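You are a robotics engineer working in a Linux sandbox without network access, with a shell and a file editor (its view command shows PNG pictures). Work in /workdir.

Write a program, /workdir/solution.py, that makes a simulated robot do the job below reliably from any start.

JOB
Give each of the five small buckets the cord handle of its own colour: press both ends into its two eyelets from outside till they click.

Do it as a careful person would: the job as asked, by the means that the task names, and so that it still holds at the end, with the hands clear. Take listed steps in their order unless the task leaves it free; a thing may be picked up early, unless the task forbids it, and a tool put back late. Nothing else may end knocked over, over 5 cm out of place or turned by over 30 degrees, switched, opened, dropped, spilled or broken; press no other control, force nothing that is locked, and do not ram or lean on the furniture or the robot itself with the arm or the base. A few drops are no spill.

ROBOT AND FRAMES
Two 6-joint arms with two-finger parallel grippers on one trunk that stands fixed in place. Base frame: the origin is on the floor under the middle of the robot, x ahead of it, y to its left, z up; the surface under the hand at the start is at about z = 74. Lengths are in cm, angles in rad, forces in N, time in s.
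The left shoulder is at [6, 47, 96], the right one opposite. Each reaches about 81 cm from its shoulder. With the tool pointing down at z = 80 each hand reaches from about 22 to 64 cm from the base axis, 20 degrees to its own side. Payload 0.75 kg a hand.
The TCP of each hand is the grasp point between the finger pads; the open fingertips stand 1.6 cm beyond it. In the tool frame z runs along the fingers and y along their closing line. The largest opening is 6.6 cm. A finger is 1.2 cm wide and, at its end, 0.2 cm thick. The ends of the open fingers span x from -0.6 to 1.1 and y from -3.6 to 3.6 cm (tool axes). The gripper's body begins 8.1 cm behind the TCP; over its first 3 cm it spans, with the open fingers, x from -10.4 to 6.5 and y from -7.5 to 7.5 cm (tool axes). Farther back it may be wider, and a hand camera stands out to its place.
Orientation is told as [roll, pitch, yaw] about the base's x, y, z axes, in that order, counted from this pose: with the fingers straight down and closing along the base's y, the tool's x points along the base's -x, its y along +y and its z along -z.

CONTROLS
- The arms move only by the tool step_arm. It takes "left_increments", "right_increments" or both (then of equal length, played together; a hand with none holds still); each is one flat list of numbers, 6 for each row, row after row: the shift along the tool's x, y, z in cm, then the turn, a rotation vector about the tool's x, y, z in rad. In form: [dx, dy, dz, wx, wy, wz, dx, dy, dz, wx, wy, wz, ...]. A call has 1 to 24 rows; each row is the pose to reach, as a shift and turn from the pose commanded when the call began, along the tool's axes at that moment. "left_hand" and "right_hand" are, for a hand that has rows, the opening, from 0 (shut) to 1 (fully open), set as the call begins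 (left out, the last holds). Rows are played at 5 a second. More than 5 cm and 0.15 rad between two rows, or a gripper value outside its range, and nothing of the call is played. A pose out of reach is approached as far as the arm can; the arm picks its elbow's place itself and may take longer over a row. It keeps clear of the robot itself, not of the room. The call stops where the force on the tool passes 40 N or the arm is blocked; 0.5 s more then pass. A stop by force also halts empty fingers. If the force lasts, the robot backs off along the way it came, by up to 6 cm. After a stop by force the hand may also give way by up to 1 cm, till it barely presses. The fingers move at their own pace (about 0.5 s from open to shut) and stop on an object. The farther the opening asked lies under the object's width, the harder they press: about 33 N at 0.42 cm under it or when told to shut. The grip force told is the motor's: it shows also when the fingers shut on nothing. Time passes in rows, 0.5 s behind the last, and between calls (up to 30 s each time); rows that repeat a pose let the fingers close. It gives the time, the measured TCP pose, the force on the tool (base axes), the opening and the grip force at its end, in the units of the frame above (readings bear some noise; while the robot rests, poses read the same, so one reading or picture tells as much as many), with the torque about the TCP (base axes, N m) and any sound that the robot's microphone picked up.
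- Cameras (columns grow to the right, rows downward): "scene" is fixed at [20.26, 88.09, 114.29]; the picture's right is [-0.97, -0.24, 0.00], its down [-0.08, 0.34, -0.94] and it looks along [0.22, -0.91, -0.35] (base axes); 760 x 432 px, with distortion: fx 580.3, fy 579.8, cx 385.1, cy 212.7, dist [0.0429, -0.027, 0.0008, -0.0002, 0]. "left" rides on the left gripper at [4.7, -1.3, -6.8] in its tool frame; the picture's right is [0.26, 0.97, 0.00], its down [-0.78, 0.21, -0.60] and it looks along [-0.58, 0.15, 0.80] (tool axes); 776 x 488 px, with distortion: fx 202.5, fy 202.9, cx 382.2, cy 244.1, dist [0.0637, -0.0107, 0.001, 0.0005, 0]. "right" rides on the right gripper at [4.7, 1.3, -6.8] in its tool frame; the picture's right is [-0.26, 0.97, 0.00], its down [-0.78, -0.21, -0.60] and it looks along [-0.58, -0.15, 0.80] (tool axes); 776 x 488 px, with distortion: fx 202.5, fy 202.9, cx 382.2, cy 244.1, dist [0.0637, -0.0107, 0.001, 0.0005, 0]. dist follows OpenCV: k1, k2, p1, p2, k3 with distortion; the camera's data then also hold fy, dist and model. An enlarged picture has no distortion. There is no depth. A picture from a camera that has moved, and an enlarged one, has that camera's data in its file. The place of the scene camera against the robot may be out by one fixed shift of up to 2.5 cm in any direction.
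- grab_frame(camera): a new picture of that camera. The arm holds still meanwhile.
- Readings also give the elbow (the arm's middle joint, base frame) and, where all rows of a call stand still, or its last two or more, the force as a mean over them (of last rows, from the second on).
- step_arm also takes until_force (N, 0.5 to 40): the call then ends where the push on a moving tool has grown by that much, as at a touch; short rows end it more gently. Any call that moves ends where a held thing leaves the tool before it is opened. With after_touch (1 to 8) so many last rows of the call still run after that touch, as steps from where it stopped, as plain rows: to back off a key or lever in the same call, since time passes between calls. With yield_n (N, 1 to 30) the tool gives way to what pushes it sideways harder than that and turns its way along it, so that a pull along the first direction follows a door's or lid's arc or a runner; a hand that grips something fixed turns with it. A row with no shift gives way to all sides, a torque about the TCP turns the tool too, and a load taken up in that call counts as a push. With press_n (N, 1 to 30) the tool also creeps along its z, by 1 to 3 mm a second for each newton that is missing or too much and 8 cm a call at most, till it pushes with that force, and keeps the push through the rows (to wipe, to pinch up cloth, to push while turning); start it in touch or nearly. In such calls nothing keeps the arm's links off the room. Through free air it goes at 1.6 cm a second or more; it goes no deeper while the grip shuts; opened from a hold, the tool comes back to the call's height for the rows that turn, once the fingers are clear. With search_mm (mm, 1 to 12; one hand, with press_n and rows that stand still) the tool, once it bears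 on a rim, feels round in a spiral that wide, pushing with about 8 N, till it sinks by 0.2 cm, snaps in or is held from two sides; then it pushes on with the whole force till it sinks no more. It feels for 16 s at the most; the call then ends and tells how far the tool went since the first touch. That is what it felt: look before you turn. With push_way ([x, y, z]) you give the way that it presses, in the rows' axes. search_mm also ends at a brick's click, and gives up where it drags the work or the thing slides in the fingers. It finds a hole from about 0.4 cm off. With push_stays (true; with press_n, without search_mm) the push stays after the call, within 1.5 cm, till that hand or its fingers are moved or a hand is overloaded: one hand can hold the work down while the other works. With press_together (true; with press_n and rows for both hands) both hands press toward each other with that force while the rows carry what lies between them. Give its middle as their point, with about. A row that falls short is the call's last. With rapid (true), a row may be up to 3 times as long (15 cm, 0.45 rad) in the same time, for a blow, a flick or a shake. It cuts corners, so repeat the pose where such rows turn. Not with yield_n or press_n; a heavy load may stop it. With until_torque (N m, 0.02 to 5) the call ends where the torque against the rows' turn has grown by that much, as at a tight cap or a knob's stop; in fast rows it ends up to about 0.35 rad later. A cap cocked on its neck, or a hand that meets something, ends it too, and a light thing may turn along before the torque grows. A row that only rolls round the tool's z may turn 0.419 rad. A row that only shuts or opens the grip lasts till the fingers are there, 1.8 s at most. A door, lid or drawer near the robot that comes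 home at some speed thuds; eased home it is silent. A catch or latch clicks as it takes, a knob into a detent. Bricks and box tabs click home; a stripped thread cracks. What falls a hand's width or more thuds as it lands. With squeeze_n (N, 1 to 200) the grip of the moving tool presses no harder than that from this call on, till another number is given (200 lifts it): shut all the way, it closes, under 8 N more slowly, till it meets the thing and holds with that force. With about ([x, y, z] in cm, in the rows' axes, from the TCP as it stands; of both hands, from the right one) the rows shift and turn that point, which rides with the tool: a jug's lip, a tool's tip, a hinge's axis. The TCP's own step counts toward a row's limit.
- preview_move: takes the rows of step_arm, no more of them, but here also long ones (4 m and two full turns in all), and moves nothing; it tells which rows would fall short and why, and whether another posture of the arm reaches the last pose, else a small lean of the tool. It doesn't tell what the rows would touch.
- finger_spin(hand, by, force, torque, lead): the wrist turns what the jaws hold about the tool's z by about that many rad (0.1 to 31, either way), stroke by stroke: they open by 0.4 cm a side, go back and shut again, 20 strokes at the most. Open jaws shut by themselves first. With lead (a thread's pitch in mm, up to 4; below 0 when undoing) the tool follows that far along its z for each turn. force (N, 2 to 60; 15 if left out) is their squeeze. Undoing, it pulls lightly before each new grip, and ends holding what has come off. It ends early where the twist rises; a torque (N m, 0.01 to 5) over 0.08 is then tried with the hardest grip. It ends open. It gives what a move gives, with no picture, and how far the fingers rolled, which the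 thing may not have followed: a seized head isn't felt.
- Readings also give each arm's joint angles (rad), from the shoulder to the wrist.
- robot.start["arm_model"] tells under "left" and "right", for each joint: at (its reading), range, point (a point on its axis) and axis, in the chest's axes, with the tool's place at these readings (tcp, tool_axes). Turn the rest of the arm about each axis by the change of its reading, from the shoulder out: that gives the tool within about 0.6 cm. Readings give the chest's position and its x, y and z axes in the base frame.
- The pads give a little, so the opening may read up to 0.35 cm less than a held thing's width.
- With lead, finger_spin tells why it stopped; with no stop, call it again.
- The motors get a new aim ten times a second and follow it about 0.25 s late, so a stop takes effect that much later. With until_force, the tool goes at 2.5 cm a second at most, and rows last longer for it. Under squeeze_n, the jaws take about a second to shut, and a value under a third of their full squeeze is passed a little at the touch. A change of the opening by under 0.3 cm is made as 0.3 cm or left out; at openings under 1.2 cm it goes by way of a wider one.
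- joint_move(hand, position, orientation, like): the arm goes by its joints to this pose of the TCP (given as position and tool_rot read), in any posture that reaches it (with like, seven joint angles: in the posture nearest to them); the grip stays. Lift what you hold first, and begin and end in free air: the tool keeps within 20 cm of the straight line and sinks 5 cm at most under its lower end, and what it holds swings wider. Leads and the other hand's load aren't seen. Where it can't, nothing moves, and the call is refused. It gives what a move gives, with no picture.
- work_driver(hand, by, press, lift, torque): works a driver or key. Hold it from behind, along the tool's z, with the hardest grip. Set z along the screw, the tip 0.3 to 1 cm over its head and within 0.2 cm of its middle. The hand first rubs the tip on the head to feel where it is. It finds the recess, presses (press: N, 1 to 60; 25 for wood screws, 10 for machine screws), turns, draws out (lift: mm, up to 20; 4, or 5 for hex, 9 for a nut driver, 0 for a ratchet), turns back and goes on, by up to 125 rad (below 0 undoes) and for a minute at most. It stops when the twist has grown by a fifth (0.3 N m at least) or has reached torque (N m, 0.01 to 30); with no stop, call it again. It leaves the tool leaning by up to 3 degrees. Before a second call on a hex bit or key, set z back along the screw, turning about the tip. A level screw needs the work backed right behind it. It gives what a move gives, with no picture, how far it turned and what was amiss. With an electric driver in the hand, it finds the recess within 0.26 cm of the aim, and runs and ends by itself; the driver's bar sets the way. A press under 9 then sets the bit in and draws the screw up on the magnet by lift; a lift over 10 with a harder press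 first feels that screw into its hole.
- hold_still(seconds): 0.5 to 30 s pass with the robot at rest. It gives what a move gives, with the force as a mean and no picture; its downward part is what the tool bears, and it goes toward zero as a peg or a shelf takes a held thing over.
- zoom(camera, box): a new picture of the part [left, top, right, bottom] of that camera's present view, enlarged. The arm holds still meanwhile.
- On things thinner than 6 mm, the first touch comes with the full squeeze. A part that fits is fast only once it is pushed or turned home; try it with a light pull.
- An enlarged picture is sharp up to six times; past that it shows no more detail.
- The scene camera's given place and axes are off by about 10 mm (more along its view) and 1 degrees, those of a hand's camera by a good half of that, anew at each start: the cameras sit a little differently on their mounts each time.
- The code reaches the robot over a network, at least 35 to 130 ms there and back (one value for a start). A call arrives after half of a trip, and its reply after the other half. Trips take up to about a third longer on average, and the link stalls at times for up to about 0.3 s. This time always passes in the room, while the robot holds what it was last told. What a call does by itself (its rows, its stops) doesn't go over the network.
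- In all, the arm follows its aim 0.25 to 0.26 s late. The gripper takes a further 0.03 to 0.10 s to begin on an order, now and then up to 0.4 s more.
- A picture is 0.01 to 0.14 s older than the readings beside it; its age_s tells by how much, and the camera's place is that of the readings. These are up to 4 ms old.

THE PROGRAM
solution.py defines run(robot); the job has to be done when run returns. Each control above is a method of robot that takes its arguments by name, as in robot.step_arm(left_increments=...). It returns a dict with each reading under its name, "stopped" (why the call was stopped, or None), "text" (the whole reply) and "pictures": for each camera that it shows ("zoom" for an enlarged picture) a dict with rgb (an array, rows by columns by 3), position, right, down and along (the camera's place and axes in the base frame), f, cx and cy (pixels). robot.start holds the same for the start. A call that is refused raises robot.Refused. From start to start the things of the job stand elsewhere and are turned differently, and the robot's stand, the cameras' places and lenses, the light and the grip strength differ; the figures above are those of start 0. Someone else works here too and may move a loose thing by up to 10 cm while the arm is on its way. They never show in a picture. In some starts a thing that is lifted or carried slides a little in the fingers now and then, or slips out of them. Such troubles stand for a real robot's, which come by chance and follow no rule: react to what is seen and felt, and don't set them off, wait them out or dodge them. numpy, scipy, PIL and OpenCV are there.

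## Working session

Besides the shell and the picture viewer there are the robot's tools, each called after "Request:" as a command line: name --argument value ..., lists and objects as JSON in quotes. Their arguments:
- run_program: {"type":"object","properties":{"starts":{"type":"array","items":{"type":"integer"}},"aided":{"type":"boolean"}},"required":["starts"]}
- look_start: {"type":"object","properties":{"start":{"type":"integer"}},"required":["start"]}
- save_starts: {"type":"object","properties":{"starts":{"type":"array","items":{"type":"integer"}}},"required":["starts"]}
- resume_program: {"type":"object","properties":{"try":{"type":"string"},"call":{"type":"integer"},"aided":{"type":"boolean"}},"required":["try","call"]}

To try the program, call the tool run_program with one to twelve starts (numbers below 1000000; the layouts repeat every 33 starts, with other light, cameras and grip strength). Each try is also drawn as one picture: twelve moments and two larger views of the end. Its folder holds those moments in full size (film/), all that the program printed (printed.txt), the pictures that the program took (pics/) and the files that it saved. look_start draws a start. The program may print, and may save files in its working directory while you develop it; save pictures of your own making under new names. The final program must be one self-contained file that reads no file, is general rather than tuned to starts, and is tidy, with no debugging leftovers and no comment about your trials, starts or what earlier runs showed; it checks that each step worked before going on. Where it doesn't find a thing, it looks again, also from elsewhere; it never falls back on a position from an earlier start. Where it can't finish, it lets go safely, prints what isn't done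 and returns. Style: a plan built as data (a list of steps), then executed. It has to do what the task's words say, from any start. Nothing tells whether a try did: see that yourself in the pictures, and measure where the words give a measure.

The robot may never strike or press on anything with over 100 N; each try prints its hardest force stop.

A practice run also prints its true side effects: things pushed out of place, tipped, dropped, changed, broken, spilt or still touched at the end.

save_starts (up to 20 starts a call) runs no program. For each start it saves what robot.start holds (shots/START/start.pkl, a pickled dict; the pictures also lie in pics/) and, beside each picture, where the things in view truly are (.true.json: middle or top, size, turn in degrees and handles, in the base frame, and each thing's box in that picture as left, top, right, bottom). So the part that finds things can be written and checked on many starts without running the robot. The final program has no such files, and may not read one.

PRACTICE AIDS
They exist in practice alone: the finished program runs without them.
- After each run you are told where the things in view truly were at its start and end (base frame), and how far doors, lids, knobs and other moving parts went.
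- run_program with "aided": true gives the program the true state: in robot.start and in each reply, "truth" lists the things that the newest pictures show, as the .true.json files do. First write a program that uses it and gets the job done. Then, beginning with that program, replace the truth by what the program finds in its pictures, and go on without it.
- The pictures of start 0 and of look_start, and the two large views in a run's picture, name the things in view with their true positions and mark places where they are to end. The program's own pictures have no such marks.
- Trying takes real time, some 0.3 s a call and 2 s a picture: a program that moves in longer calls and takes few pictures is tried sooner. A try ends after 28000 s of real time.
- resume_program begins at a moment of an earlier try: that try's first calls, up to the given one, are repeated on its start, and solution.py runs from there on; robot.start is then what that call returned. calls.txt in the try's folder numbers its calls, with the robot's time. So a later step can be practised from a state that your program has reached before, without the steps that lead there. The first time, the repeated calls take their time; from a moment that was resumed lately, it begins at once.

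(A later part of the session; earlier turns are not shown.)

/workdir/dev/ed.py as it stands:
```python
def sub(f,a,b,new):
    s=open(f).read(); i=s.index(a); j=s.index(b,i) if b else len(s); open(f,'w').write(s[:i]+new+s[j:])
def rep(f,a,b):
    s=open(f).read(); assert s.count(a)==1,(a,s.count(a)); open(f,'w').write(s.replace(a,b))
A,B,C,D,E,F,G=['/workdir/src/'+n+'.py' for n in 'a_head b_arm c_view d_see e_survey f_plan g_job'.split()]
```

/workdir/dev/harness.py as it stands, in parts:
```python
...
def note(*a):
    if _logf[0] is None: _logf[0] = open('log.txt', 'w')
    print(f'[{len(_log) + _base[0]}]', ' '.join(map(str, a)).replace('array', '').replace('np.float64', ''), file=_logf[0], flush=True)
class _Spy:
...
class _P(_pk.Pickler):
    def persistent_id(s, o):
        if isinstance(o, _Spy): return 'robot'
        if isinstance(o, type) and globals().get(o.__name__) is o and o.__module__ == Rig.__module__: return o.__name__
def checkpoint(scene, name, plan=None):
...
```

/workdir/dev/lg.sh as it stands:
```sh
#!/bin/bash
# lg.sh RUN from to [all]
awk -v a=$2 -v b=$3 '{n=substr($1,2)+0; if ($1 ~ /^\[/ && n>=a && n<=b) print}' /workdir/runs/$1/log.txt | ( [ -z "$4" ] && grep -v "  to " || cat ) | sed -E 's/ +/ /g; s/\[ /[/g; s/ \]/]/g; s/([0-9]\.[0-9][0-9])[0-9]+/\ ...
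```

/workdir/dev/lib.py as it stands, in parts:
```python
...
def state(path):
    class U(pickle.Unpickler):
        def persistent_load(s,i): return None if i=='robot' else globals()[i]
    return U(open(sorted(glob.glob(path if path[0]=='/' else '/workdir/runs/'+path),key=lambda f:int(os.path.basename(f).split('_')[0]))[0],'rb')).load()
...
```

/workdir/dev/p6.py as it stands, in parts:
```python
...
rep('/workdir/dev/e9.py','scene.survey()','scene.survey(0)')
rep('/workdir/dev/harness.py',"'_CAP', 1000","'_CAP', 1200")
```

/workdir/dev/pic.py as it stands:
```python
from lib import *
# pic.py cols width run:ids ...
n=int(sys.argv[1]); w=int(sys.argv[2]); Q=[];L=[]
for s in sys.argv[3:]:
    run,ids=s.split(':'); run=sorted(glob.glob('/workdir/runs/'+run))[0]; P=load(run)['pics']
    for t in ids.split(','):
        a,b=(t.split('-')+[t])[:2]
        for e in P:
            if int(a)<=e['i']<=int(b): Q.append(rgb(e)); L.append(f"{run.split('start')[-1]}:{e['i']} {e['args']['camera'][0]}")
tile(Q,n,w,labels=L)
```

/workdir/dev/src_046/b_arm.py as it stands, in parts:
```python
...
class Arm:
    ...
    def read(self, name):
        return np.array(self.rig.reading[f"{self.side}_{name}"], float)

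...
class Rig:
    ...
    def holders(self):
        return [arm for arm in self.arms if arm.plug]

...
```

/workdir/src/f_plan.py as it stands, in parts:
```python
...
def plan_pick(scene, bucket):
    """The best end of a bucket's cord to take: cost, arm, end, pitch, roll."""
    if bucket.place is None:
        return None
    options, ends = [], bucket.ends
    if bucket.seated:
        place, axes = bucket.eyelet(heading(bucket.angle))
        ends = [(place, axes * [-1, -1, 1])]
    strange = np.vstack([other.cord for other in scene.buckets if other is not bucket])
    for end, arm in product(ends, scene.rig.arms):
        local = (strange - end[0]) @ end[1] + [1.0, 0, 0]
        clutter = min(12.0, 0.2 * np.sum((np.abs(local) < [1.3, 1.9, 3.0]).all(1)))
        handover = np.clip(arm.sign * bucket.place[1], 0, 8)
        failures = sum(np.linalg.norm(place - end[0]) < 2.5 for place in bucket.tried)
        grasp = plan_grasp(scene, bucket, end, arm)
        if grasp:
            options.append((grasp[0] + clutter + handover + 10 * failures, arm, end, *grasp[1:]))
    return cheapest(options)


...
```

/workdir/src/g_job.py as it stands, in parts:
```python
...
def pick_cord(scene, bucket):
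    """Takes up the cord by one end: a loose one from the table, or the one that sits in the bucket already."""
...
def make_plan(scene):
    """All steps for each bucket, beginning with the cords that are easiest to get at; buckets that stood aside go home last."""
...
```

Request:
run_program --starts '[258,247,248,249,250,251,252,253]'

```text
start 258: the program ran to its end; ended at 128 s after 77 calls; force stops 0; side effects: cord purple a is still touched; picture: runs/048_start258/film.png
truly, at the start (base frame, cm): cord handle middle [35.8, -10.2, 74.3]; cord end middle [32.1, -18.1, 74.6], turned -4.0 degrees; cord end middle [36.8, -18.9, 74.6], turned 165.0 degrees; cord handle middle [31.5, -28.4, 74.3]; cord end middle [28.0, -36.3, 74.6], turned -6.0 degrees; cord end middle [32.7, -37.0, 74.6], turned 170.0 degrees; cord handle middle [47.1, 18.2, 74.3]; cord end middle [40.7, 24.1, 74.6], turned 34.0 degrees; cord end middle [44.8, 26.6, 74.6], turned -151.0 degrees; cord handle middle [28.8, 36.8, 74.3]; cord end middle [30.8, 45.3, 74.6], turned -27.0 degrees; cord end middle [35.0, 43.0, 74.6], turned 149.0 degrees; cord handle middle [36.9, 1.0, 74.3]; cord end middle [36.1, 9.7, 74.6], turned -5.0 degrees; cord end middle [40.8, 8.8, 74.6], turned 163.0 degrees; small bucket middle [55.1, -12.4, 79.4], turned -84.0 degrees
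truly, at the end (base frame, cm): cord handle middle [35.8, -10.2, 74.3]; cord end middle [32.1, -18.1, 74.6], turned 167.0 degrees; cord end middle [36.8, -18.9, 74.6], turned 169.0 degrees; cord handle middle [31.5, -28.4, 74.3]; cord end middle [28.0, -36.3, 74.6], turned -6.0 degrees; cord end middle [32.7, -37.0, 74.6], turned 170.0 degrees; cord handle middle [47.1, 18.2, 74.3]; cord end middle [40.7, 24.1, 74.6], turned 34.0 degrees; cord end middle [44.8, 26.6, 74.6], turned -151.0 degrees; cord handle middle [28.8, 36.8, 74.3]; cord end middle [30.8, 45.3, 74.6], turned -27.0 degrees; cord end middle [35.0, 43.0, 74.6], turned 149.0 degrees; cord handle middle [32.3, 11.6, 114.3]; cord end middle [33.2, 14.1, 127.4], turned -34.0 degrees; cord end middle [32.5, 12.0, 98.3], turned 39.0 degrees; small bucket middle [37.9, 3.0, 79.4], turned 175.0 degrees
Setback with the purple handle in take_both_ends: TEST in take_hanging_end>grip
File "solution.py", line 1901, in execute
    checkpoint(scene, bucket.colour + "_" + step.__name__, [(step, bucket)] + plan)
    ~~~~~~~~~~^^^^^^^^^^^^^^^^^^^^^^^^^^^^^^^^^^^^^^^^^^^^^^^^^^^^^^^^^^^^^^^^^^^^^
  File "solution.py", line 1972, in checkpoint
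    _P(open(f'{len(_log) + _base[0]}_{name}.state', 'wb')).dump(scene); note('STATE', name, 'cpu', round(_tm.process_time()), 't', rig.reading['time_s'])
    ~~~~~~~~~~~~~~~~~~~~~~~~~~~~~~~~~~~~~~~~~~~~~~~~~~~~~~~~~~~^^^^^^^
_pickle.PicklingError: Can't pickle <function take_both_ends at 0x7fa96a1deca0>: import of module '<run_path>' failed

start 247: the program ran to its end; ended at 186 s after 131 calls; force stops 0; side effects: cord green a is still touched; cord green b is still touched; picture: runs/048_start247/film.png
truly, at the start (base frame, cm): cord handle middle [29.3, -10.8, 74.3]; cord end middle [26.8, -19.2, 74.6], turned 2.0 degrees; cord end middle [31.6, -19.2, 74.6], turned 177.0 degrees; cord handle middle [26.2, -29.1, 74.2]; cord end middle [28.1, -37.6, 74.6], turned -151.0 degrees; cord end middle [32.3, -35.3, 74.6], turned -151.0 degrees; cord handle middle [33.9, 12.2, 74.3]; cord end middle [32.1, 20.7, 74.6], turned -2.0 degrees; cord end middle [36.9, 20.4, 74.6], turned 174.0 degrees; cord handle middle [34.2, 34.9, 74.3]; cord end middle [29.1, 42.0, 74.6], turned 22.0 degrees; cord end middle [33.6, 43.6, 74.6], turned -162.0 degrees; cord handle middle [40.1, -7.8, 74.3]; cord end middle [34.7, -0.9, 74.6], turned 25.0 degrees; cord end middle [39.1, 0.9, 74.6], turned -160.0 degrees; small bucket middle [50.0, -12.3, 79.4], turned -90.0 degrees
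truly, at the end (base frame, cm): cord handle middle [30.9, -13.5, 79.9]; cord end middle [35.7, -20.0, 83.3], turned 17.0 degrees; cord handle middle [26.2, -29.1, 74.2]; cord end middle [28.1, -37.6, 74.6], turned -151.0 degrees; cord end middle [32.3, -35.3, 74.6], turned -151.0 degrees; cord handle middle [33.9, 12.2, 74.3]; cord end middle [32.1, 20.7, 74.6], turned -2.0 degrees; cord end middle [36.9, 20.4, 74.6], turned 174.0 degrees; cord handle middle [34.2, 34.9, 74.3]; cord end middle [29.1, 42.0, 74.6], turned 22.0 degrees; cord end middle [33.6, 43.6, 74.6], turned -162.0 degrees; cord handle middle [40.1, -7.8, 74.3]; cord end middle [34.7, -0.9, 74.6], turned 25.0 degrees; cord end middle [39.1, 0.9, 74.6], turned -160.0 degrees; small bucket middle [33.5, -12.7, 79.4], turned -163.0 degrees; small bucket middle [50.0, -12.3, 79.4], turned -90.0 degrees
Setback with the green handle in press_ends_in: TEST in aim_pins>nudge
 File "solution.py", line 1901, in execute
    checkpoint(scene, bucket.colour + "_" + step.__name__, [(step, bucket)] + plan)
    ~~~~~~~~~~^^^^^^^^^^^^^^^^^^^^^^^^^^^^^^^^^^^^^^^^^^^^^^^^^^^^^^^^^^^^^^^^^^^^^
  File "solution.py", line 1972, in checkpoint
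    _P(open(f'{len(_log) + _base[0]}_{name}.state', 'wb')).dump(scene); note('STATE', name, 'cpu', round(_tm.process_time()), 't', rig.reading['time_s'])
    ~~~~~~~~~~~~~~~~~~~~~~~~~~~~~~~~~~~~~~~~~~~~~~~~~~~~~~~~~~~^^^^^^^
_pickle.PicklingError: Can't pickle <function press_ends_in at 0x7f0fcc04f740>: import of module '<run_path>' failed

start 248: the program ran to its end; ended at 267 s after 188 calls; force stops 0; side effects: none; picture: runs/048_start248/film.png
truly, at the start (base frame, cm): cord handle middle [39.5, -10.1, 74.3]; cord end middle [33.9, -16.8, 74.6], turned -21.0 degrees; cord end middle [38.3, -18.7, 74.6], turned 155.0 degrees; cord handle middle [35.8, -34.7, 74.3]; cord end middle [35.9, -43.4, 74.6], turned 18.0 degrees; cord end middle [40.5, -42.0, 74.6], turned -166.0 degrees; cord handle middle [42.5, 9.9, 74.3]; cord end middle [39.6, 16.9, 74.6], turned 27.0 degrees; cord end middle [43.9, 19.1, 74.6], turned -158.0 degrees; cord handle middle [35.5, 35.2, 74.3]; cord end middle [29.2, 41.3, 74.6], turned 32.0 degrees; cord end middle [33.4, 43.7, 74.6], turned -152.0 degrees; cord handle middle [25.7, 7.9, 74.1]; cord end middle [28.6, 16.1, 74.6], turned -36.0 degrees; cord end middle [32.5, 13.3, 74.6], turned -36.0 degrees; small bucket middle [51.5, 3.0, 79.4], turned -86.0 degrees
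truly, at the end (base frame, cm): cord handle middle [39.5, -10.1, 74.3]; cord end middle [33.9, -16.8, 74.6], turned -21.0 degrees; cord end middle [38.3, -18.7, 74.6], turned 155.0 degrees; cord handle middle [35.8, -34.7, 74.3]; cord end middle [35.9, -43.4, 74.6], turned 18.0 degrees; cord end middle [40.5, -42.0, 74.6], turned -166.0 degrees; cord handle middle [42.5, 9.9, 74.3]; cord end middle [39.6, 16.9, 74.6], turned 27.0 degrees; cord end middle [43.9, 19.1, 74.6], turned -158.0 degrees; cord handle middle [35.5, 35.2, 74.3]; cord end middle [29.2, 41.3, 74.6], turned 32.0 degrees; cord end middle [33.4, 43.7, 74.6], turned -152.0 degrees; cord handle middle [42.8, -31.7, 79.5]; cord end middle [37.1, -27.4, 83.6], turned -109.0 degrees; cord end middle [50.0, -30.5, 83.1], turned -105.0 degrees; small bucket middle [43.4, -28.8, 79.5], turned -104.0 degrees
Setback with the purple handle in put_back: TEST in move_to_rest>carry
^^^
  File "solution.py", line 1901, in execute
    checkpoint(scene, bucket.colour + "_" + step.__name__, [(step, bucket)] + plan)
    ~~~~~~~~~~^^^^^^^^^^^^^^^^^^^^^^^^^^^^^^^^^^^^^^^^^^^^^^^^^^^^^^^^^^^^^^^^^^^^^
  File "solution.py", line 1972, in checkpoint
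    _P(open(f'{len(_log) + _base[0]}_{name}.state', 'wb')).dump(scene); note('STATE', name, 'cpu', round(_tm.process_time()), 't', rig.reading['time_s'])
    ~~~~~~~~~~~~~~~~~~~~~~~~~~~~~~~~~~~~~~~~~~~~~~~~~~~~~~~~~~~^^^^^^^
_pickle.PicklingError: Can't pickle <function put_back at 0x7f0084feb9c0>: import of module '<run_path>' failed

start 249: the program ran to its end; ended at 144 s after 91 calls; force stops 0; side effects: cord purple a is still touched; cord purple b is still touched; cord orange is still touched; picture: runs/048_start249/film.png
truly, at the start (base frame, cm): cord handle middle [39.6, 4.3, 74.3]; cord end middle [34.3, -2.4, 74.6], turned 158.0 degrees; cord end middle [38.9, -4.5, 74.6], turned 151.0 degrees; cord handle middle [36.5, -26.2, 74.3]; cord end middle [33.3, -34.3, 74.6], turned -3.0 degrees; cord end middle [38.1, -34.8, 74.6], turned 173.0 degrees; cord handle middle [36.2, 17.6, 74.3]; cord end middle [37.4, 26.2, 74.6], turned 156.0 degrees; cord end middle [41.8, 24.3, 74.6], turned 156.0 degrees; cord handle middle [38.5, 40.8, 74.3]; cord end middle [34.7, 48.7, 74.6], turned 12.0 degrees; cord end middle [39.5, 49.5, 74.6], turned -173.0 degrees; cord handle middle [35.5, 9.2, 74.4]; cord end middle [34.5, 17.9, 74.6], turned -9.0 degrees; cord end middle [39.4, 16.9, 74.6], turned 167.0 degrees; small bucket middle [56.7, -8.6, 79.4], turned -69.0 degrees
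truly, at the end (base frame, cm): cord handle middle [39.5, 5.1, 74.3]; cord end middle [34.6, -1.1, 74.6], turned -13.0 degrees; cord end middle [39.0, -4.5, 74.6], turned -14.0 degrees; cord handle middle [36.5, -26.2, 74.3]; cord end middle [33.3, -34.3, 74.6], turned -3.0 degrees; cord handle middle [32.7, 12.2, 119.2]; cord end middle [32.1, 11.8, 105.5], turned -25.0 degrees; cord end middle [34.6, 13.9, 118.8], turned -84.0 degrees; cord handle middle [38.5, 40.8, 74.3]; cord end middle [34.7, 48.7, 74.6], turned 12.0 degrees; cord end middle [39.5, 49.5, 74.6], turned -173.0 degrees; cord handle middle [33.1, 11.0, 114.6]; cord end middle [32.8, 11.1, 98.5], turned 39.0 degrees; cord end middle [33.8, 14.2, 127.7], turned -32.0 degrees; small bucket middle [38.4, -11.2, 79.4], turned -180.0 degrees; small bucket middle [56.5, 8.0, 79.4], turned -86.0 degrees
Setback with the purple handle in take_both_ends: TEST in take_hanging_end>shut_on_plug
File "solution.py", line 1901, in execute
    checkpoint(scene, bucket.colour + "_" + step.__name__, [(step, bucket)] + plan)
    ~~~~~~~~~~^^^^^^^^^^^^^^^^^^^^^^^^^^^^^^^^^^^^^^^^^^^^^^^^^^^^^^^^^^^^^^^^^^^^^
  File "solution.py", line 1972, in checkpoint
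    _P(open(f'{len(_log) + _base[0]}_{name}.state', 'wb')).dump(scene); note('STATE', name, 'cpu', round(_tm.process_time()), 't', rig.reading['time_s'])
    ~~~~~~~~~~~~~~~~~~~~~~~~~~~~~~~~~~~~~~~~~~~~~~~~~~~~~~~~~~~^^^^^^^
_pickle.PicklingError: Can't pickle <function take_both_ends at 0x7fba4fbdaca0>: import of module '<run_path>' failed

start 250: the program ran to its end; ended at 228 s after 169 calls; force stops 0; side effects: cord green a is still touched; cord green b is still touched; picture: runs/048_start250/film.png
truly, at the start (base frame, cm): cord handle middle [34.5, 10.0, 74.3]; cord end middle [34.4, 1.3, 74.6], turned 14.0 degrees; cord end middle [38.8, 2.4, 74.6], turned -166.0 degrees; cord handle middle [32.2, -23.1, 74.3]; cord end middle [29.8, -31.4, 74.6], turned 2.0 degrees; cord end middle [34.6, -31.5, 74.6], turned 178.0 degrees; cord handle middle [29.0, 18.7, 74.3]; cord end middle [27.8, 27.3, 74.6], turned -6.0 degrees; cord end middle [32.6, 26.6, 74.6], turned 169.0 degrees; cord handle middle [37.1, 44.5, 74.3]; cord end middle [30.1, 49.7, 74.6], turned 40.0 degrees; cord end middle [33.9, 52.7, 74.6], turned -145.0 degrees; cord handle middle [26.4, 8.6, 74.2]; cord end middle [28.1, 17.2, 74.6], turned -27.0 degrees; cord end middle [32.5, 14.8, 74.6], turned 151.0 degrees; small bucket middle [51.6, -4.4, 79.4], turned -73.0 degrees
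truly, at the end (base frame, cm): cord handle middle [34.3, -1.0, 80.2]; cord end middle [37.0, -8.6, 83.5], turned 0.0 degrees; cord end middle [37.7, 6.3, 83.5], turned -6.0 degrees; cord handle middle [32.2, -23.1, 74.3]; cord end middle [29.8, -31.4, 74.6], turned 2.0 degrees; cord handle middle [29.0, 18.7, 74.3]; cord end middle [27.8, 27.3, 74.6], turned -6.0 degrees; cord end middle [32.7, 26.6, 74.6], turned 172.0 degrees; cord handle middle [37.1, 44.5, 74.3]; cord end middle [30.1, 49.7, 74.6], turned 40.0 degrees; cord end middle [33.9, 52.7, 74.6], turned -145.0 degrees; cord handle middle [25.2, 7.8, 73.7]; cord end middle [27.8, 17.3, 74.6], turned -27.0 degrees; cord end middle [35.1, 6.6, 74.6], turned -99.0 degrees; small bucket middle [37.4, -0.2, 79.5], turned 178.0 degrees; small bucket middle [51.5, 13.0, 79.4], turned -86.0 degrees
Setback with the green handle in press_ends_in: TEST in aim_pins>nudge
 File "solution.py", line 1901, in execute
    checkpoint(scene, bucket.colour + "_" + step.__name__, [(step, bucket)] + plan)
    ~~~~~~~~~~^^^^^^^^^^^^^^^^^^^^^^^^^^^^^^^^^^^^^^^^^^^^^^^^^^^^^^^^^^^^^^^^^^^^^
  File "solution.py", line 1972, in checkpoint
    _P(open(f'{len(_log) + _base[0]}_{name}.state', 'wb')).dump(scene); note('STATE', name, 'cpu', round(_tm.process_time()), 't', rig.reading['time_s'])
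    ~~~~~~~~~~~~~~~~~~~~~~~~~~~~~~~~~~~~~~~~~~~~~~~~~~~~~~~~~~~^^^^^^^
_pickle.PicklingError: Can't pickle <function press_ends_in at 0x7efdb71eb740>: import of module '<run_path>' failed

start 251: the program ran to its end; ended at 95 s after 60 calls; force stops 0; side effects: cord green a is still touched; picture: runs/048_start251/film.png
truly, at the start (base frame, cm): cord handle middle [35.9, -5.6, 74.3]; cord end middle [37.4, -14.2, 74.6], turned 28.0 degrees; cord end middle [41.7, -12.1, 74.6], turned -156.0 degrees; cord handle middle [42.8, -38.7, 74.3]; cord end middle [43.2, -45.8, 74.6], turned -5.0 degrees; cord handle middle [46.2, 18.9, 74.3]; cord end middle [41.9, 25.5, 74.6], turned 33.0 degrees; cord end middle [46.0, 28.0, 74.6], turned -151.0 degrees; cord handle middle [38.7, 30.5, 74.3]; cord end middle [36.9, 39.0, 74.6], turned -2.0 degrees; cord end middle [41.7, 38.6, 74.6], turned 173.0 degrees; cord handle middle [45.0, -7.4, 74.3]; cord end middle [39.6, -0.6, 74.6], turned 24.0 degrees; cord end middle [44.1, 1.2, 74.6], turned -160.0 degrees; small bucket middle [48.9, -36.0, 79.4], turned -88.0 degrees; small bucket middle [59.3, -16.8, 79.4], turned -78.0 degrees
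truly, at the end (base frame, cm): cord handle middle [34.6, -35.5, 111.1]; cord end middle [35.4, -38.6, 124.2], turned -145.0 degrees; cord end middle [34.8, -35.0, 95.1], turned 144.0 degrees; cord handle middle [42.8, -38.7, 74.3]; cord end middle [43.2, -45.8, 74.6], turned -5.0 degrees; cord end middle [47.9, -46.4, 74.6], turned 172.0 degrees; cord handle middle [46.2, 18.9, 74.3]; cord end middle [41.9, 25.5, 74.6], turned 33.0 degrees; cord end middle [46.0, 28.0, 74.6], turned -151.0 degrees; cord handle middle [38.7, 30.5, 74.3]; cord end middle [36.9, 39.0, 74.6], turned -2.0 degrees; cord end middle [41.7, 38.6, 74.6], turned 173.0 degrees; cord handle middle [45.0, -7.5, 74.3]; cord end middle [39.6, -0.6, 74.6], turned 23.0 degrees; cord end middle [44.1, 1.2, 74.6], turned -159.0 degrees; small bucket middle [65.0, 34.0, 79.4], turned -93.0 degrees
Setback with the green handle in bring_bucket: TEST in carry>travel
  File "solution.py", line 1901, in execute
    checkpoint(scene, bucket.colour + "_" + step.__name__, [(step, bucket)] + plan)
    ~~~~~~~~~~^^^^^^^^^^^^^^^^^^^^^^^^^^^^^^^^^^^^^^^^^^^^^^^^^^^^^^^^^^^^^^^^^^^^^
  File "solution.py", line 1972, in checkpoint
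    _P(open(f'{len(_log) + _base[0]}_{name}.state', 'wb')).dump(scene); note('STATE', name, 'cpu', round(_tm.process_time()), 't', rig.reading['time_s'])
    ~~~~~~~~~~~~~~~~~~~~~~~~~~~~~~~~~~~~~~~~~~~~~~~~~~~~~~~~~~~^^^^^^^
_pickle.PicklingError: Can't pickle <function bring_bucket at 0x7f5cf5fe6980>: import of module '<run_path>' failed

start 252: the program ran to its end; ended at 97 s after 55 calls; force stops 0; side effects: cord purple a is still touched; picture: runs/048_start252/film.png
truly, at the start (base frame, cm): cord handle middle [36.1, -6.1, 74.3]; cord end middle [33.3, -14.3, 74.6], turned -1.0 degrees; cord end middle [38.0, -14.5, 74.6], turned 175.0 degrees; cord handle middle [24.7, -22.1, 74.3]; cord end middle [25.8, -30.7, 74.6], turned 25.0 degrees; cord end middle [30.2, -28.8, 74.6], turned -159.0 degrees; cord handle middle [29.6, 14.5, 74.3]; cord end middle [21.9, 19.8, 74.6], turned 20.0 degrees; cord end middle [26.6, 21.1, 74.6], turned -166.0 degrees; cord handle middle [26.8, 40.9, 74.3]; cord end middle [28.4, 49.4, 74.6], turned -24.0 degrees; cord end middle [32.7, 47.3, 74.6], turned 151.0 degrees; cord handle middle [27.9, 2.4, 74.3]; cord end middle [24.6, 10.5, 74.6], turned 9.0 degrees; cord end middle [29.4, 11.0, 74.6], turned 172.0 degrees; small bucket middle [48.3, -13.2, 79.4], turned -94.0 degrees
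truly, at the end (base frame, cm): cord handle middle [36.1, -6.1, 74.3]; cord end middle [33.3, -14.3, 74.6], turned -1.0 degrees; cord end middle [38.0, -14.5, 74.6], turned 175.0 degrees; cord handle middle [24.7, -22.1, 74.3]; cord end middle [25.8, -30.7, 74.6], turned 25.0 degrees; cord end middle [30.2, -28.8, 74.6], turned -159.0 degrees; cord handle middle [29.5, 14.4, 74.3]; cord end middle [21.9, 19.8, 74.6], turned 16.0 degrees; cord end middle [26.6, 21.1, 74.6], turned -166.0 degrees; cord handle middle [26.8, 40.9, 74.3]; cord end middle [28.4, 49.4, 74.6], turned -24.0 degrees; cord end middle [32.7, 47.3, 74.6], turned 151.0 degrees; cord handle middle [35.7, 34.1, 111.1]; cord end middle [35.7, 38.1, 124.0], turned -20.0 degrees; cord end middle [36.6, 32.4, 95.1], turned 22.0 degrees; small bucket middle [55.4, -32.4, 79.4], turned -110.0 degrees
Setback with the purple handle in pick_cord: TEST in park>go
^^
  File "solution.py", line 1901, in execute
    checkpoint(scene, bucket.colour + "_" + step.__name__, [(step, bucket)] + plan)
    ~~~~~~~~~~^^^^^^^^^^^^^^^^^^^^^^^^^^^^^^^^^^^^^^^^^^^^^^^^^^^^^^^^^^^^^^^^^^^^^
  File "solution.py", line 1972, in checkpoint
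    _P(open(f'{len(_log) + _base[0]}_{name}.state', 'wb')).dump(scene); note('STATE', name, 'cpu', round(_tm.process_time()), 't', rig.reading['time_s'])
    ~~~~~~~~~~~~~~~~~~~~~~~~~~~~~~~~~~~~~~~~~~~~~~~~~~~~~~~~~~~^^^^^^^
_pickle.PicklingError: Can't pickle <function pick_cord at 0x7ffaaa3ce700>: import of module '<run_path>' failed

start 253: the program ran to its end; ended at 273 s after 215 calls; force stops 0; side effects: none; picture: runs/048_start253/film.png
truly, at the start (base frame, cm): cord handle middle [36.7, -8.9, 74.3]; cord end middle [32.6, -17.2, 74.6], turned 7.0 degrees; cord end middle [37.3, -16.6, 74.6], turned -174.0 degrees; cord handle middle [38.7, -43.1, 74.3]; cord end middle [41.8, -51.2, 74.6], turned 39.0 degrees; cord end middle [45.6, -48.3, 74.6], turned -145.0 degrees; cord handle middle [27.2, 4.8, 74.2]; cord end middle [30.5, 12.8, 74.6], turned -39.0 degrees; cord end middle [34.2, 9.8, 74.6], turned -39.0 degrees; cord handle middle [39.6, 36.4, 74.2]; cord handle middle [31.1, -11.1, 74.3]; cord end middle [29.8, -4.0, 74.6], turned 21.0 degrees; cord end middle [34.4, -2.4, 74.6], turned -177.0 degrees; small bucket middle [51.5, -2.0, 79.4], turned -86.0 degrees; small bucket middle [56.1, 14.9, 79.4], turned -77.0 degrees; small bucket middle [42.9, 30.8, 79.4], turned -89.0 degrees
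truly, at the end (base frame, cm): cord handle middle [36.7, -8.9, 74.3]; cord end middle [32.6, -17.2, 74.6], turned 7.0 degrees; cord end middle [37.3, -16.6, 74.6], turned -174.0 degrees; cord handle middle [38.7, -43.1, 74.3]; cord end middle [41.8, -51.2, 74.6], turned 39.0 degrees; cord end middle [45.6, -48.3, 74.6], turned -145.0 degrees; cord handle middle [38.5, 5.0, 79.3]; cord end middle [41.2, 11.7, 83.2], turned -177.0 degrees; cord end middle [41.5, -1.5, 83.2], turned -178.0 degrees; cord handle middle [39.6, 36.4, 74.2]; cord handle middle [31.1, -11.1, 74.3]; cord end middle [29.8, -4.0, 74.6], turned 21.0 degrees; cord end middle [34.4, -2.4, 74.6], turned -177.0 degrees; small bucket middle [41.4, 5.1, 79.4], turned 2.0 degrees; small bucket middle [56.1, 14.9, 79.4], turned -77.0 degrees; small bucket middle [42.9, 30.8, 79.4], turned -89.0 degrees
Setback with the orange handle in put_back: TEST in look_again>shoot
^^^
  File "solution.py", line 1901, in execute
    checkpoint(scene, bucket.colour + "_" + step.__name__, [(step, bucket)] + plan)
    ~~~~~~~~~~^^^^^^^^^^^^^^^^^^^^^^^^^^^^^^^^^^^^^^^^^^^^^^^^^^^^^^^^^^^^^^^^^^^^^
  File "solution.py", line 1972, in checkpoint
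    _P(open(f'{len(_log) + _base[0]}_{name}.state', 'wb')).dump(scene); note('STATE', name, 'cpu', round(_tm.process_time()), 't', rig.reading['time_s'])
    ~~~~~~~~~~~~~~~~~~~~~~~~~~~~~~~~~~~~~~~~~~~~~~~~~~~~~~~~~~~^^^^^^^
_pickle.PicklingError: Can't pickle <function put_back at 0x7f5dfba4f9c0>: import of module '<run_path>' failed
```

```bash
cd /workdir/dev && python3 - <<'E'
from ed import *
rep('/workdir/dev/harness.py',"if isinstance(o, type) and globals()","if isinstance(o, (type, type(note))) and globals()")
E
./lg.sh 048_start249 38 92 | grep -v rim | head -40; OMP_NUM_THREADS=1 python3 pic.py 3 540 048_start249:42-56,78-91
```

```text
[40] STATE purple_make_room cpu 19 t 66.7
[40] STATE purple_pick_cord cpu 19 t 66.7
[40] pick plan 2.6, 'left', [40.04, 17.33, 74.63], 0.2, 0
[45] plug 0.82 2 [39.44 17.96 74.55] [0.19 0.98 0.02] in hand [-0.86 0.55 6.10] [-0.98 0.06 0.18]
[47] plug 0.78 1 [39.41 17.92 74.61] [0.19 0.98 0.01] in hand [-1.11 -0.01 2.93] [-0.97 0.00 0.20]
[49] plug 0.74 1 [39.39 17.89 74.56] [0.19 0.98 -0.00] in hand [-1.05 -0.01 1.24] [-0.97 0.00 0.22]
[51] shut 1.09 32.8
[52] held left [-1.09 0.00 1.25] [-0.97 0.00 0.20] 0.63 fault 0.12
[55] STATE purple_bring_bucket cpu 21 t 91.5
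[59] sight purple [50.82 -29.10 84.51] [0.00 -0.00 1.] eye 0.93 2.78
[59] spot 1.62, [38. , -12. , 84.55], 1.57, 0.25
[59] carry plan 1.67, 1.1, -1, 0.25, [[44.41, -20.55, 84.55], -0.60, [38. , -12. , 84.55], -1.20]
[64] shut 0.2
[73] sight purple [38.39 -10.91 84.48] [0. 0. 1.] eye 0.95 -1.57
[73] ready? [38.39 -10.91 84.55] -1.57 0.52 6.97
[73] STATE purple_take_both_ends cpu 23 t 120.1
[81] swing 0.0
[82] plug 0.75 1 [33.02 10.95 97.09] [0.02 0.03 -0.99] in hand [0.19 0.26 9.75] [-0.97 0.03 0.22]
[84] plug 0.7 1 [32.99 10.97 97.12] [0.02 0.00 -1.] in hand [-1.28 0.10 4.89] [-0.98 -0.00 0.17]
[86] plug 0.74 1 [33.00 10.99 97.13] [0.01 0.01 -1.] in hand [-1.36 0.01 1.27] [-0.97 -0.00 0.20]
[88] plug 0.71 1 [32.98 10.98 97.13] [0.00 0.00 -1.] in hand [-1.30 -0.11 1.10] [-0.97 -0.03 0.20]
[90] plug 0.77 1 [32.99 10.96 97.12] [0.02 0.00 -1.] in hand [-1.21 0.07 1.05] [-0.98 -0.01 0.19]
[91] TROUBLE purple take_both_ends Trouble'TEST in take_hanging_end>shut_on_plug'
[91] Traceback most recent call last:
```

View /workdir/dev/m.jpg

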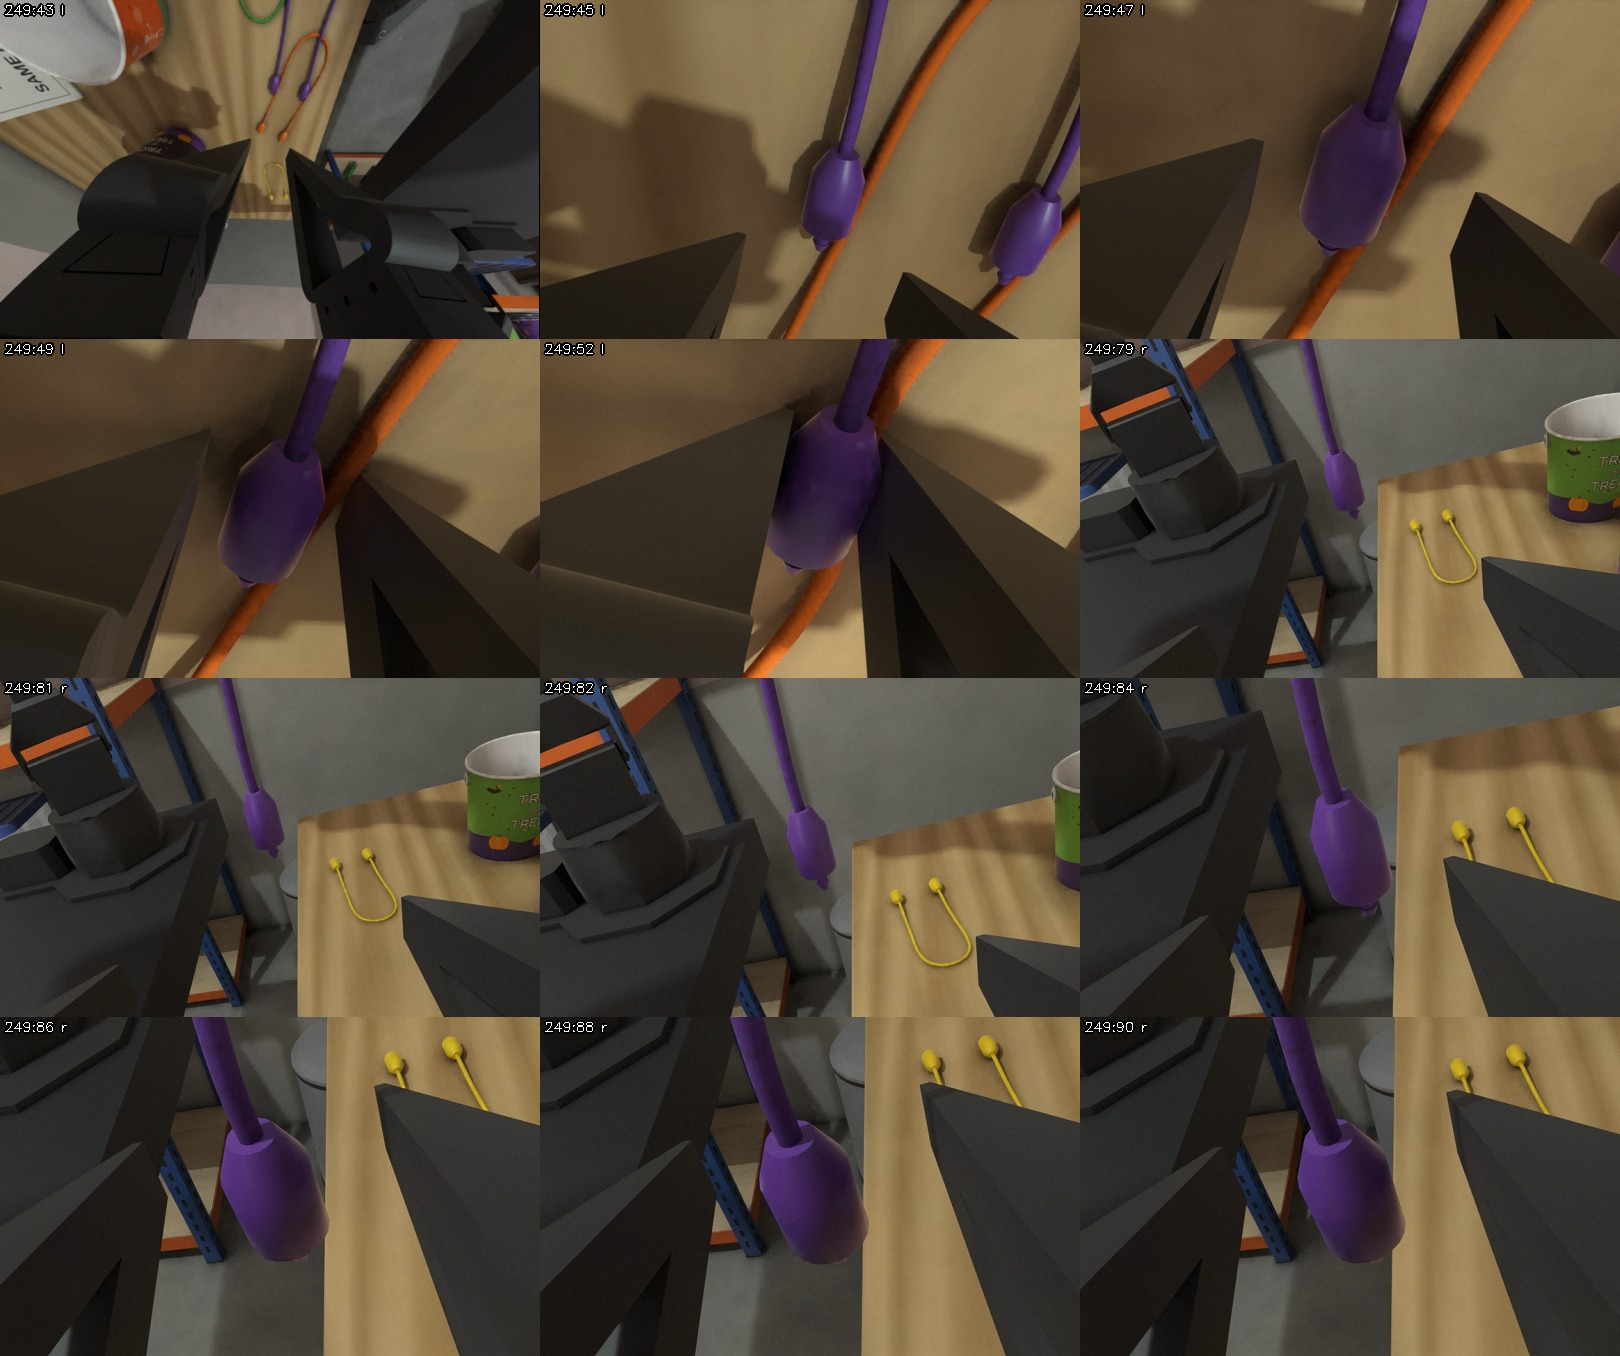

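```bash
cd /workdir/dev && cat > t63.py <<'E'
from lib import *
from collections import Counter
def counts(sc,b,win):
    out=[]
    for end in b.ends:
        out.append({o.colour[0]:int(np.sum((np.abs((o.cord-end[0])@end[1]+[1.0,0,0])<win).all(1))) for o in sc.buckets if o is not b and len(o.cord)})
    return [{k:v for k,v in d.items() if v} for d in out]
H=Counter()
for run in sorted(glob.glob('/workdir/runs/04[12468]_*')):
    fs=sorted(glob.glob(run+'/*pick_cord.state'),key=lambda f:int(os.path.basename(f).split('_')[0]))
    txt=open(run+'/log.txt').read() if fs else ''
    for f in fs:
        sc=state(f); n,col=os.path.basename(f).split('_')[:2]; b=[b for b in sc.buckets if b.colour==col][0]
        if not b.ends or sc.rig.holders(): continue
        c=counts(sc,b,[1.8,1.4,3]); p=plan_pick(sc,b)
        if not p: continue
        k=[i for i,e in enumerate(b.ends) if e is p[2]][0]
        H[min(sum(c[k].values())//4*4,40)]+=1
        if sum(c[k].values())>=3: print(os.path.basename(run),int(run.split('start')[1])%33,n,col,'chosen',c[k],'other',c[1-k] if len(c)>1 else None,'cost %.1f'%p[0])
print(sorted(H.items()))
E
OMP_NUM_THREADS=1 python3 t63.py
```

```text
041_start144 12 156 purple chosen {'b': 12} other {} cost 7.5
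041_start164 32 334 purple chosen {'b': 8} other {'b': 1} cost 10.8
042_start144 12 139 purple chosen {'b': 11} other {} cost 7.3
042_start160 28 353 purple chosen {'o': 10} other {} cost 7.0
044_start210 12 188 purple chosen {'b': 8} other {} cost 8.6
044_start216 18 34 purple chosen {'o': 16, 'b': 1} other {'o': 8} cost 2.6
046_start230 32 280 purple chosen {'b': 8} other {} cost 10.2
046_start246 15 411 green chosen {'p': 31} other {} cost 6.2
048_start249 18 40 purple chosen {'o': 11} other {'o': 9, 'b': 5} cost 2.6
[(0, 246), (8, 6), (12, 1), (16, 1), (28, 1)]
```

```bash
cd /workdir/dev && python3 - <<'E'
from ed import *
rep(F,"clutter = min(12.0, 0.2 * np.sum((np.abs(local) < [1.3, 1.9, 3.0]).all(1)))","clutter = min(14, np.sum((np.abs(local) < [1.8, 1.5, 3.0]).all(1)))  # another cord so near would be pinched along")
E
OMP_NUM_THREADS=1 python3 t63.py; cat > t64.py <<'E'
from lib import *
for run,n in (('041_start144',156),('041_start164',334),('042_start160',353),('044_start210',188),('044_start216',34),('046_start230',280),('046_start246',411),('048_start249',40)):
    sc=state(f'{run}/{n}_*pick_cord.state')
    print(run,[(b.colour,round(p[0],1),p[1].side[0],p[3:]) for b in sc.buckets for p in [plan_pick(sc,b)] if b.ends and p])
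    sc=state(f'{run}/*.state'); print('    order',[b.colour for s,b in make_plan(sc) if s is pick_cord])
E
OMP_NUM_THREADS=1 python3 t64.py | sed 's/np.float64//g'; ids=""; for c in 041_start144:156 041_start164:334 042_start160:353 044_start210:188 044_start216:34 046_start246:411; do r=${c%:*}; n=${c#*:}; k=$(./lg.sh $r $n $((n+30)) | grep -m1 " held " | sed -E 's/^\[([0-9]+).*/\1/'); ids="$ids $r:$k"; done; OMP_NUM_THREADS=1 python3 pic.py 3 480 $ids
```

```text
044_start216 18 34 purple chosen {'o': 8} other {'o': 16, 'b': 1} cost 11.0
048_start249 18 40 purple chosen {'o': 11} other {'o': 9, 'b': 5} cost 14.0
[(0, 253), (8, 2)]
041_start144 [('yellow', (1.0), 'l', (0.2, 0.15)), ('orange', (5.5), 'l', (0.2, 0.3)), ('purple', (11.9), 'l', (0.1, 0.42)), ('black', (3.0), 'r', (0.1, 0))]
    order ['green', 'orange', 'purple', 'black', 'yellow']
041_start164 [('yellow', (0.2), 'l', (0.2, 0)), ('purple', (15.2), 'r', (0.1, -0.3)), ('black', (3.4), 'r', (0.1, 0))]
    order ['orange', 'green', 'purple', 'yellow', 'black']
042_start160 [('orange', (8.2), 'l', (0.2, 0)), ('purple', (7.5), 'l', (0.1, 0.42))]
    order ['green', 'black', 'yellow', 'purple', 'orange']
044_start210 [('yellow', (1.3), 'l', (0.2, 0.15)), ('orange', (5.3), 'l', (0.2, 0.3)), ('purple', (11.2), 'l', (0.1, 0.42)), ('black', (2.8), 'r', (0.1, 0))]
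    order ['green', 'purple', 'orange', 'black', 'yellow']
044_start216 [('green', (8.3), 'r', (0.1, 0)), ('yellow', (0.0), 'l', (0.2, 0)), ('orange', (7.9), 'l', (0.2, 0)), ('purple', (11.0), 'l', (0.2, 0)), ('black', (0.0), 'r', (0.2, 0))]
    order ['black', 'green', 'yellow', 'orange', 'purple']
046_start230 [('yellow', (1.2), 'l', (0.2, 0)), ('purple', (14.2), 'r', (0.1, -0.3)), ('black', (3.4), 'r', (0.1, 0))]
    order ['orange', 'green', 'purple', 'yellow', 'black']
046_start246 [('green', (8.1), 'r', (0.1, -0.15)), ('purple', (10.4), 'r', (0.3, -0.15))]
    order ['orange', 'black', 'yellow', 'green', 'purple']
048_start249 [('green', (8.6), 'l', (0.2, 0.15)), ('yellow', (0.0), 'l', (0.2, 0)), ('orange', (8.0), 'l', (0.2, 0)), ('purple', (14.0), 'l', (0.2, 0)), ('black', (0.0), 'r', (0.2, 0))]
    order ['black', 'green', 'yellow', 'orange', 'purple']Traceback (most recent call last):
  File "/workdir/dev/pic.py", line 9, in <module>
    if int(a)<=e['i']<=int(b): Q.append(rgb(e)); L.append(f"{run.split('start')[-1]}:{e['i']} {e['args']['camera'][0]}")
       ~~~^^^
ValueError: invalid literal for int() with base 10: ''
```

View /workdir/dev/m.jpg

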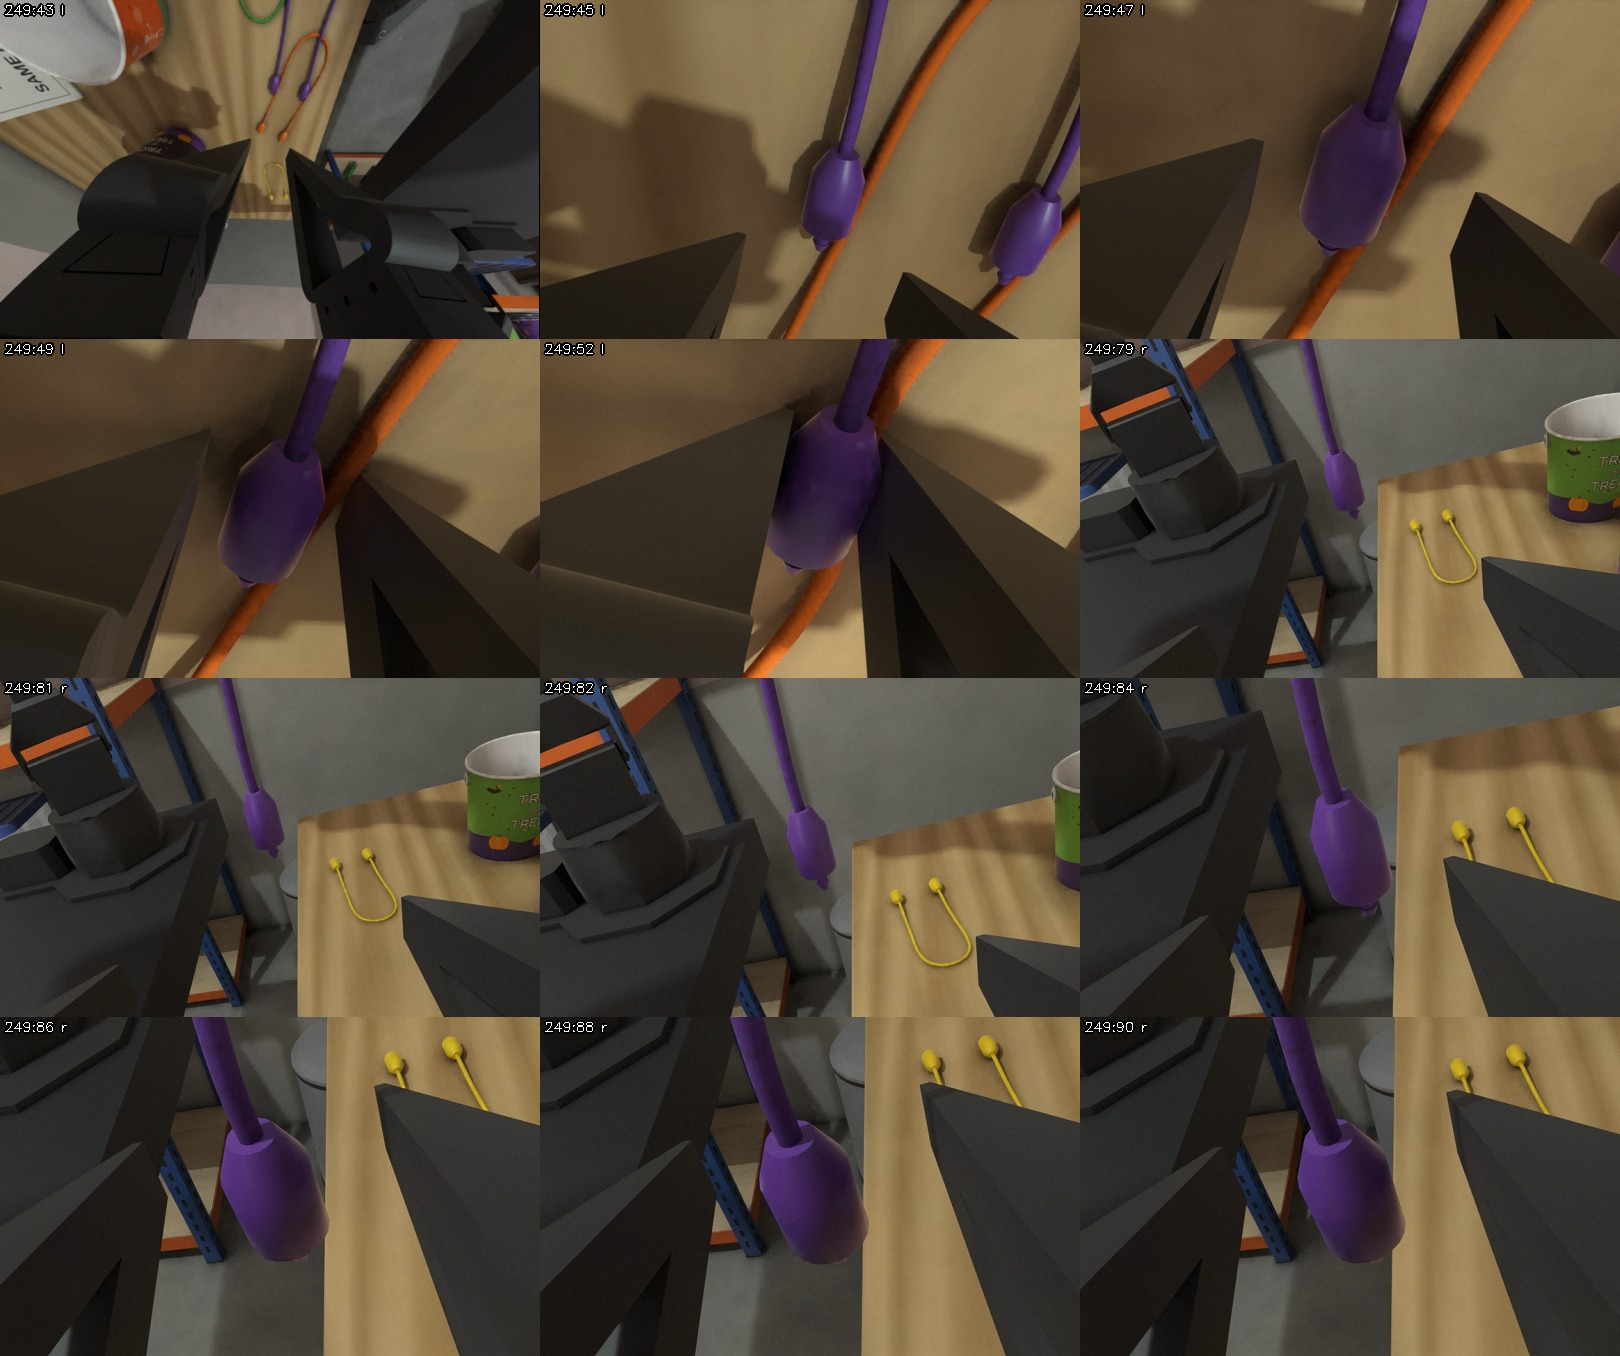

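```bash
cd /workdir/dev && ids=""; for c in 041_start144:156 041_start164:334 042_start160:353 044_start210:188 044_start216:34 046_start246:411 046_start230:280; do r=${c%:*}; n=${c#*:}; k=$(./lg.sh $r $n $((n+90)) | grep -m1 " plug " | sed -E 's/^\[([0-9]+).*/\1/'); j=$(./lg.sh $r $n $((n+90)) | grep -m1 " held " | sed -E 's/^\[([0-9]+).*/\1/'); ids="$ids $r:$k,$j"; done; echo $ids; OMP_NUM_THREADS=1 python3 pic.py 4 400 $ids
```

```text
041_start144:160,166 041_start164:339,346 042_start160:358,365 044_start210:192,199 044_start216:39,45 046_start246:416,449 046_start230:285,292
```

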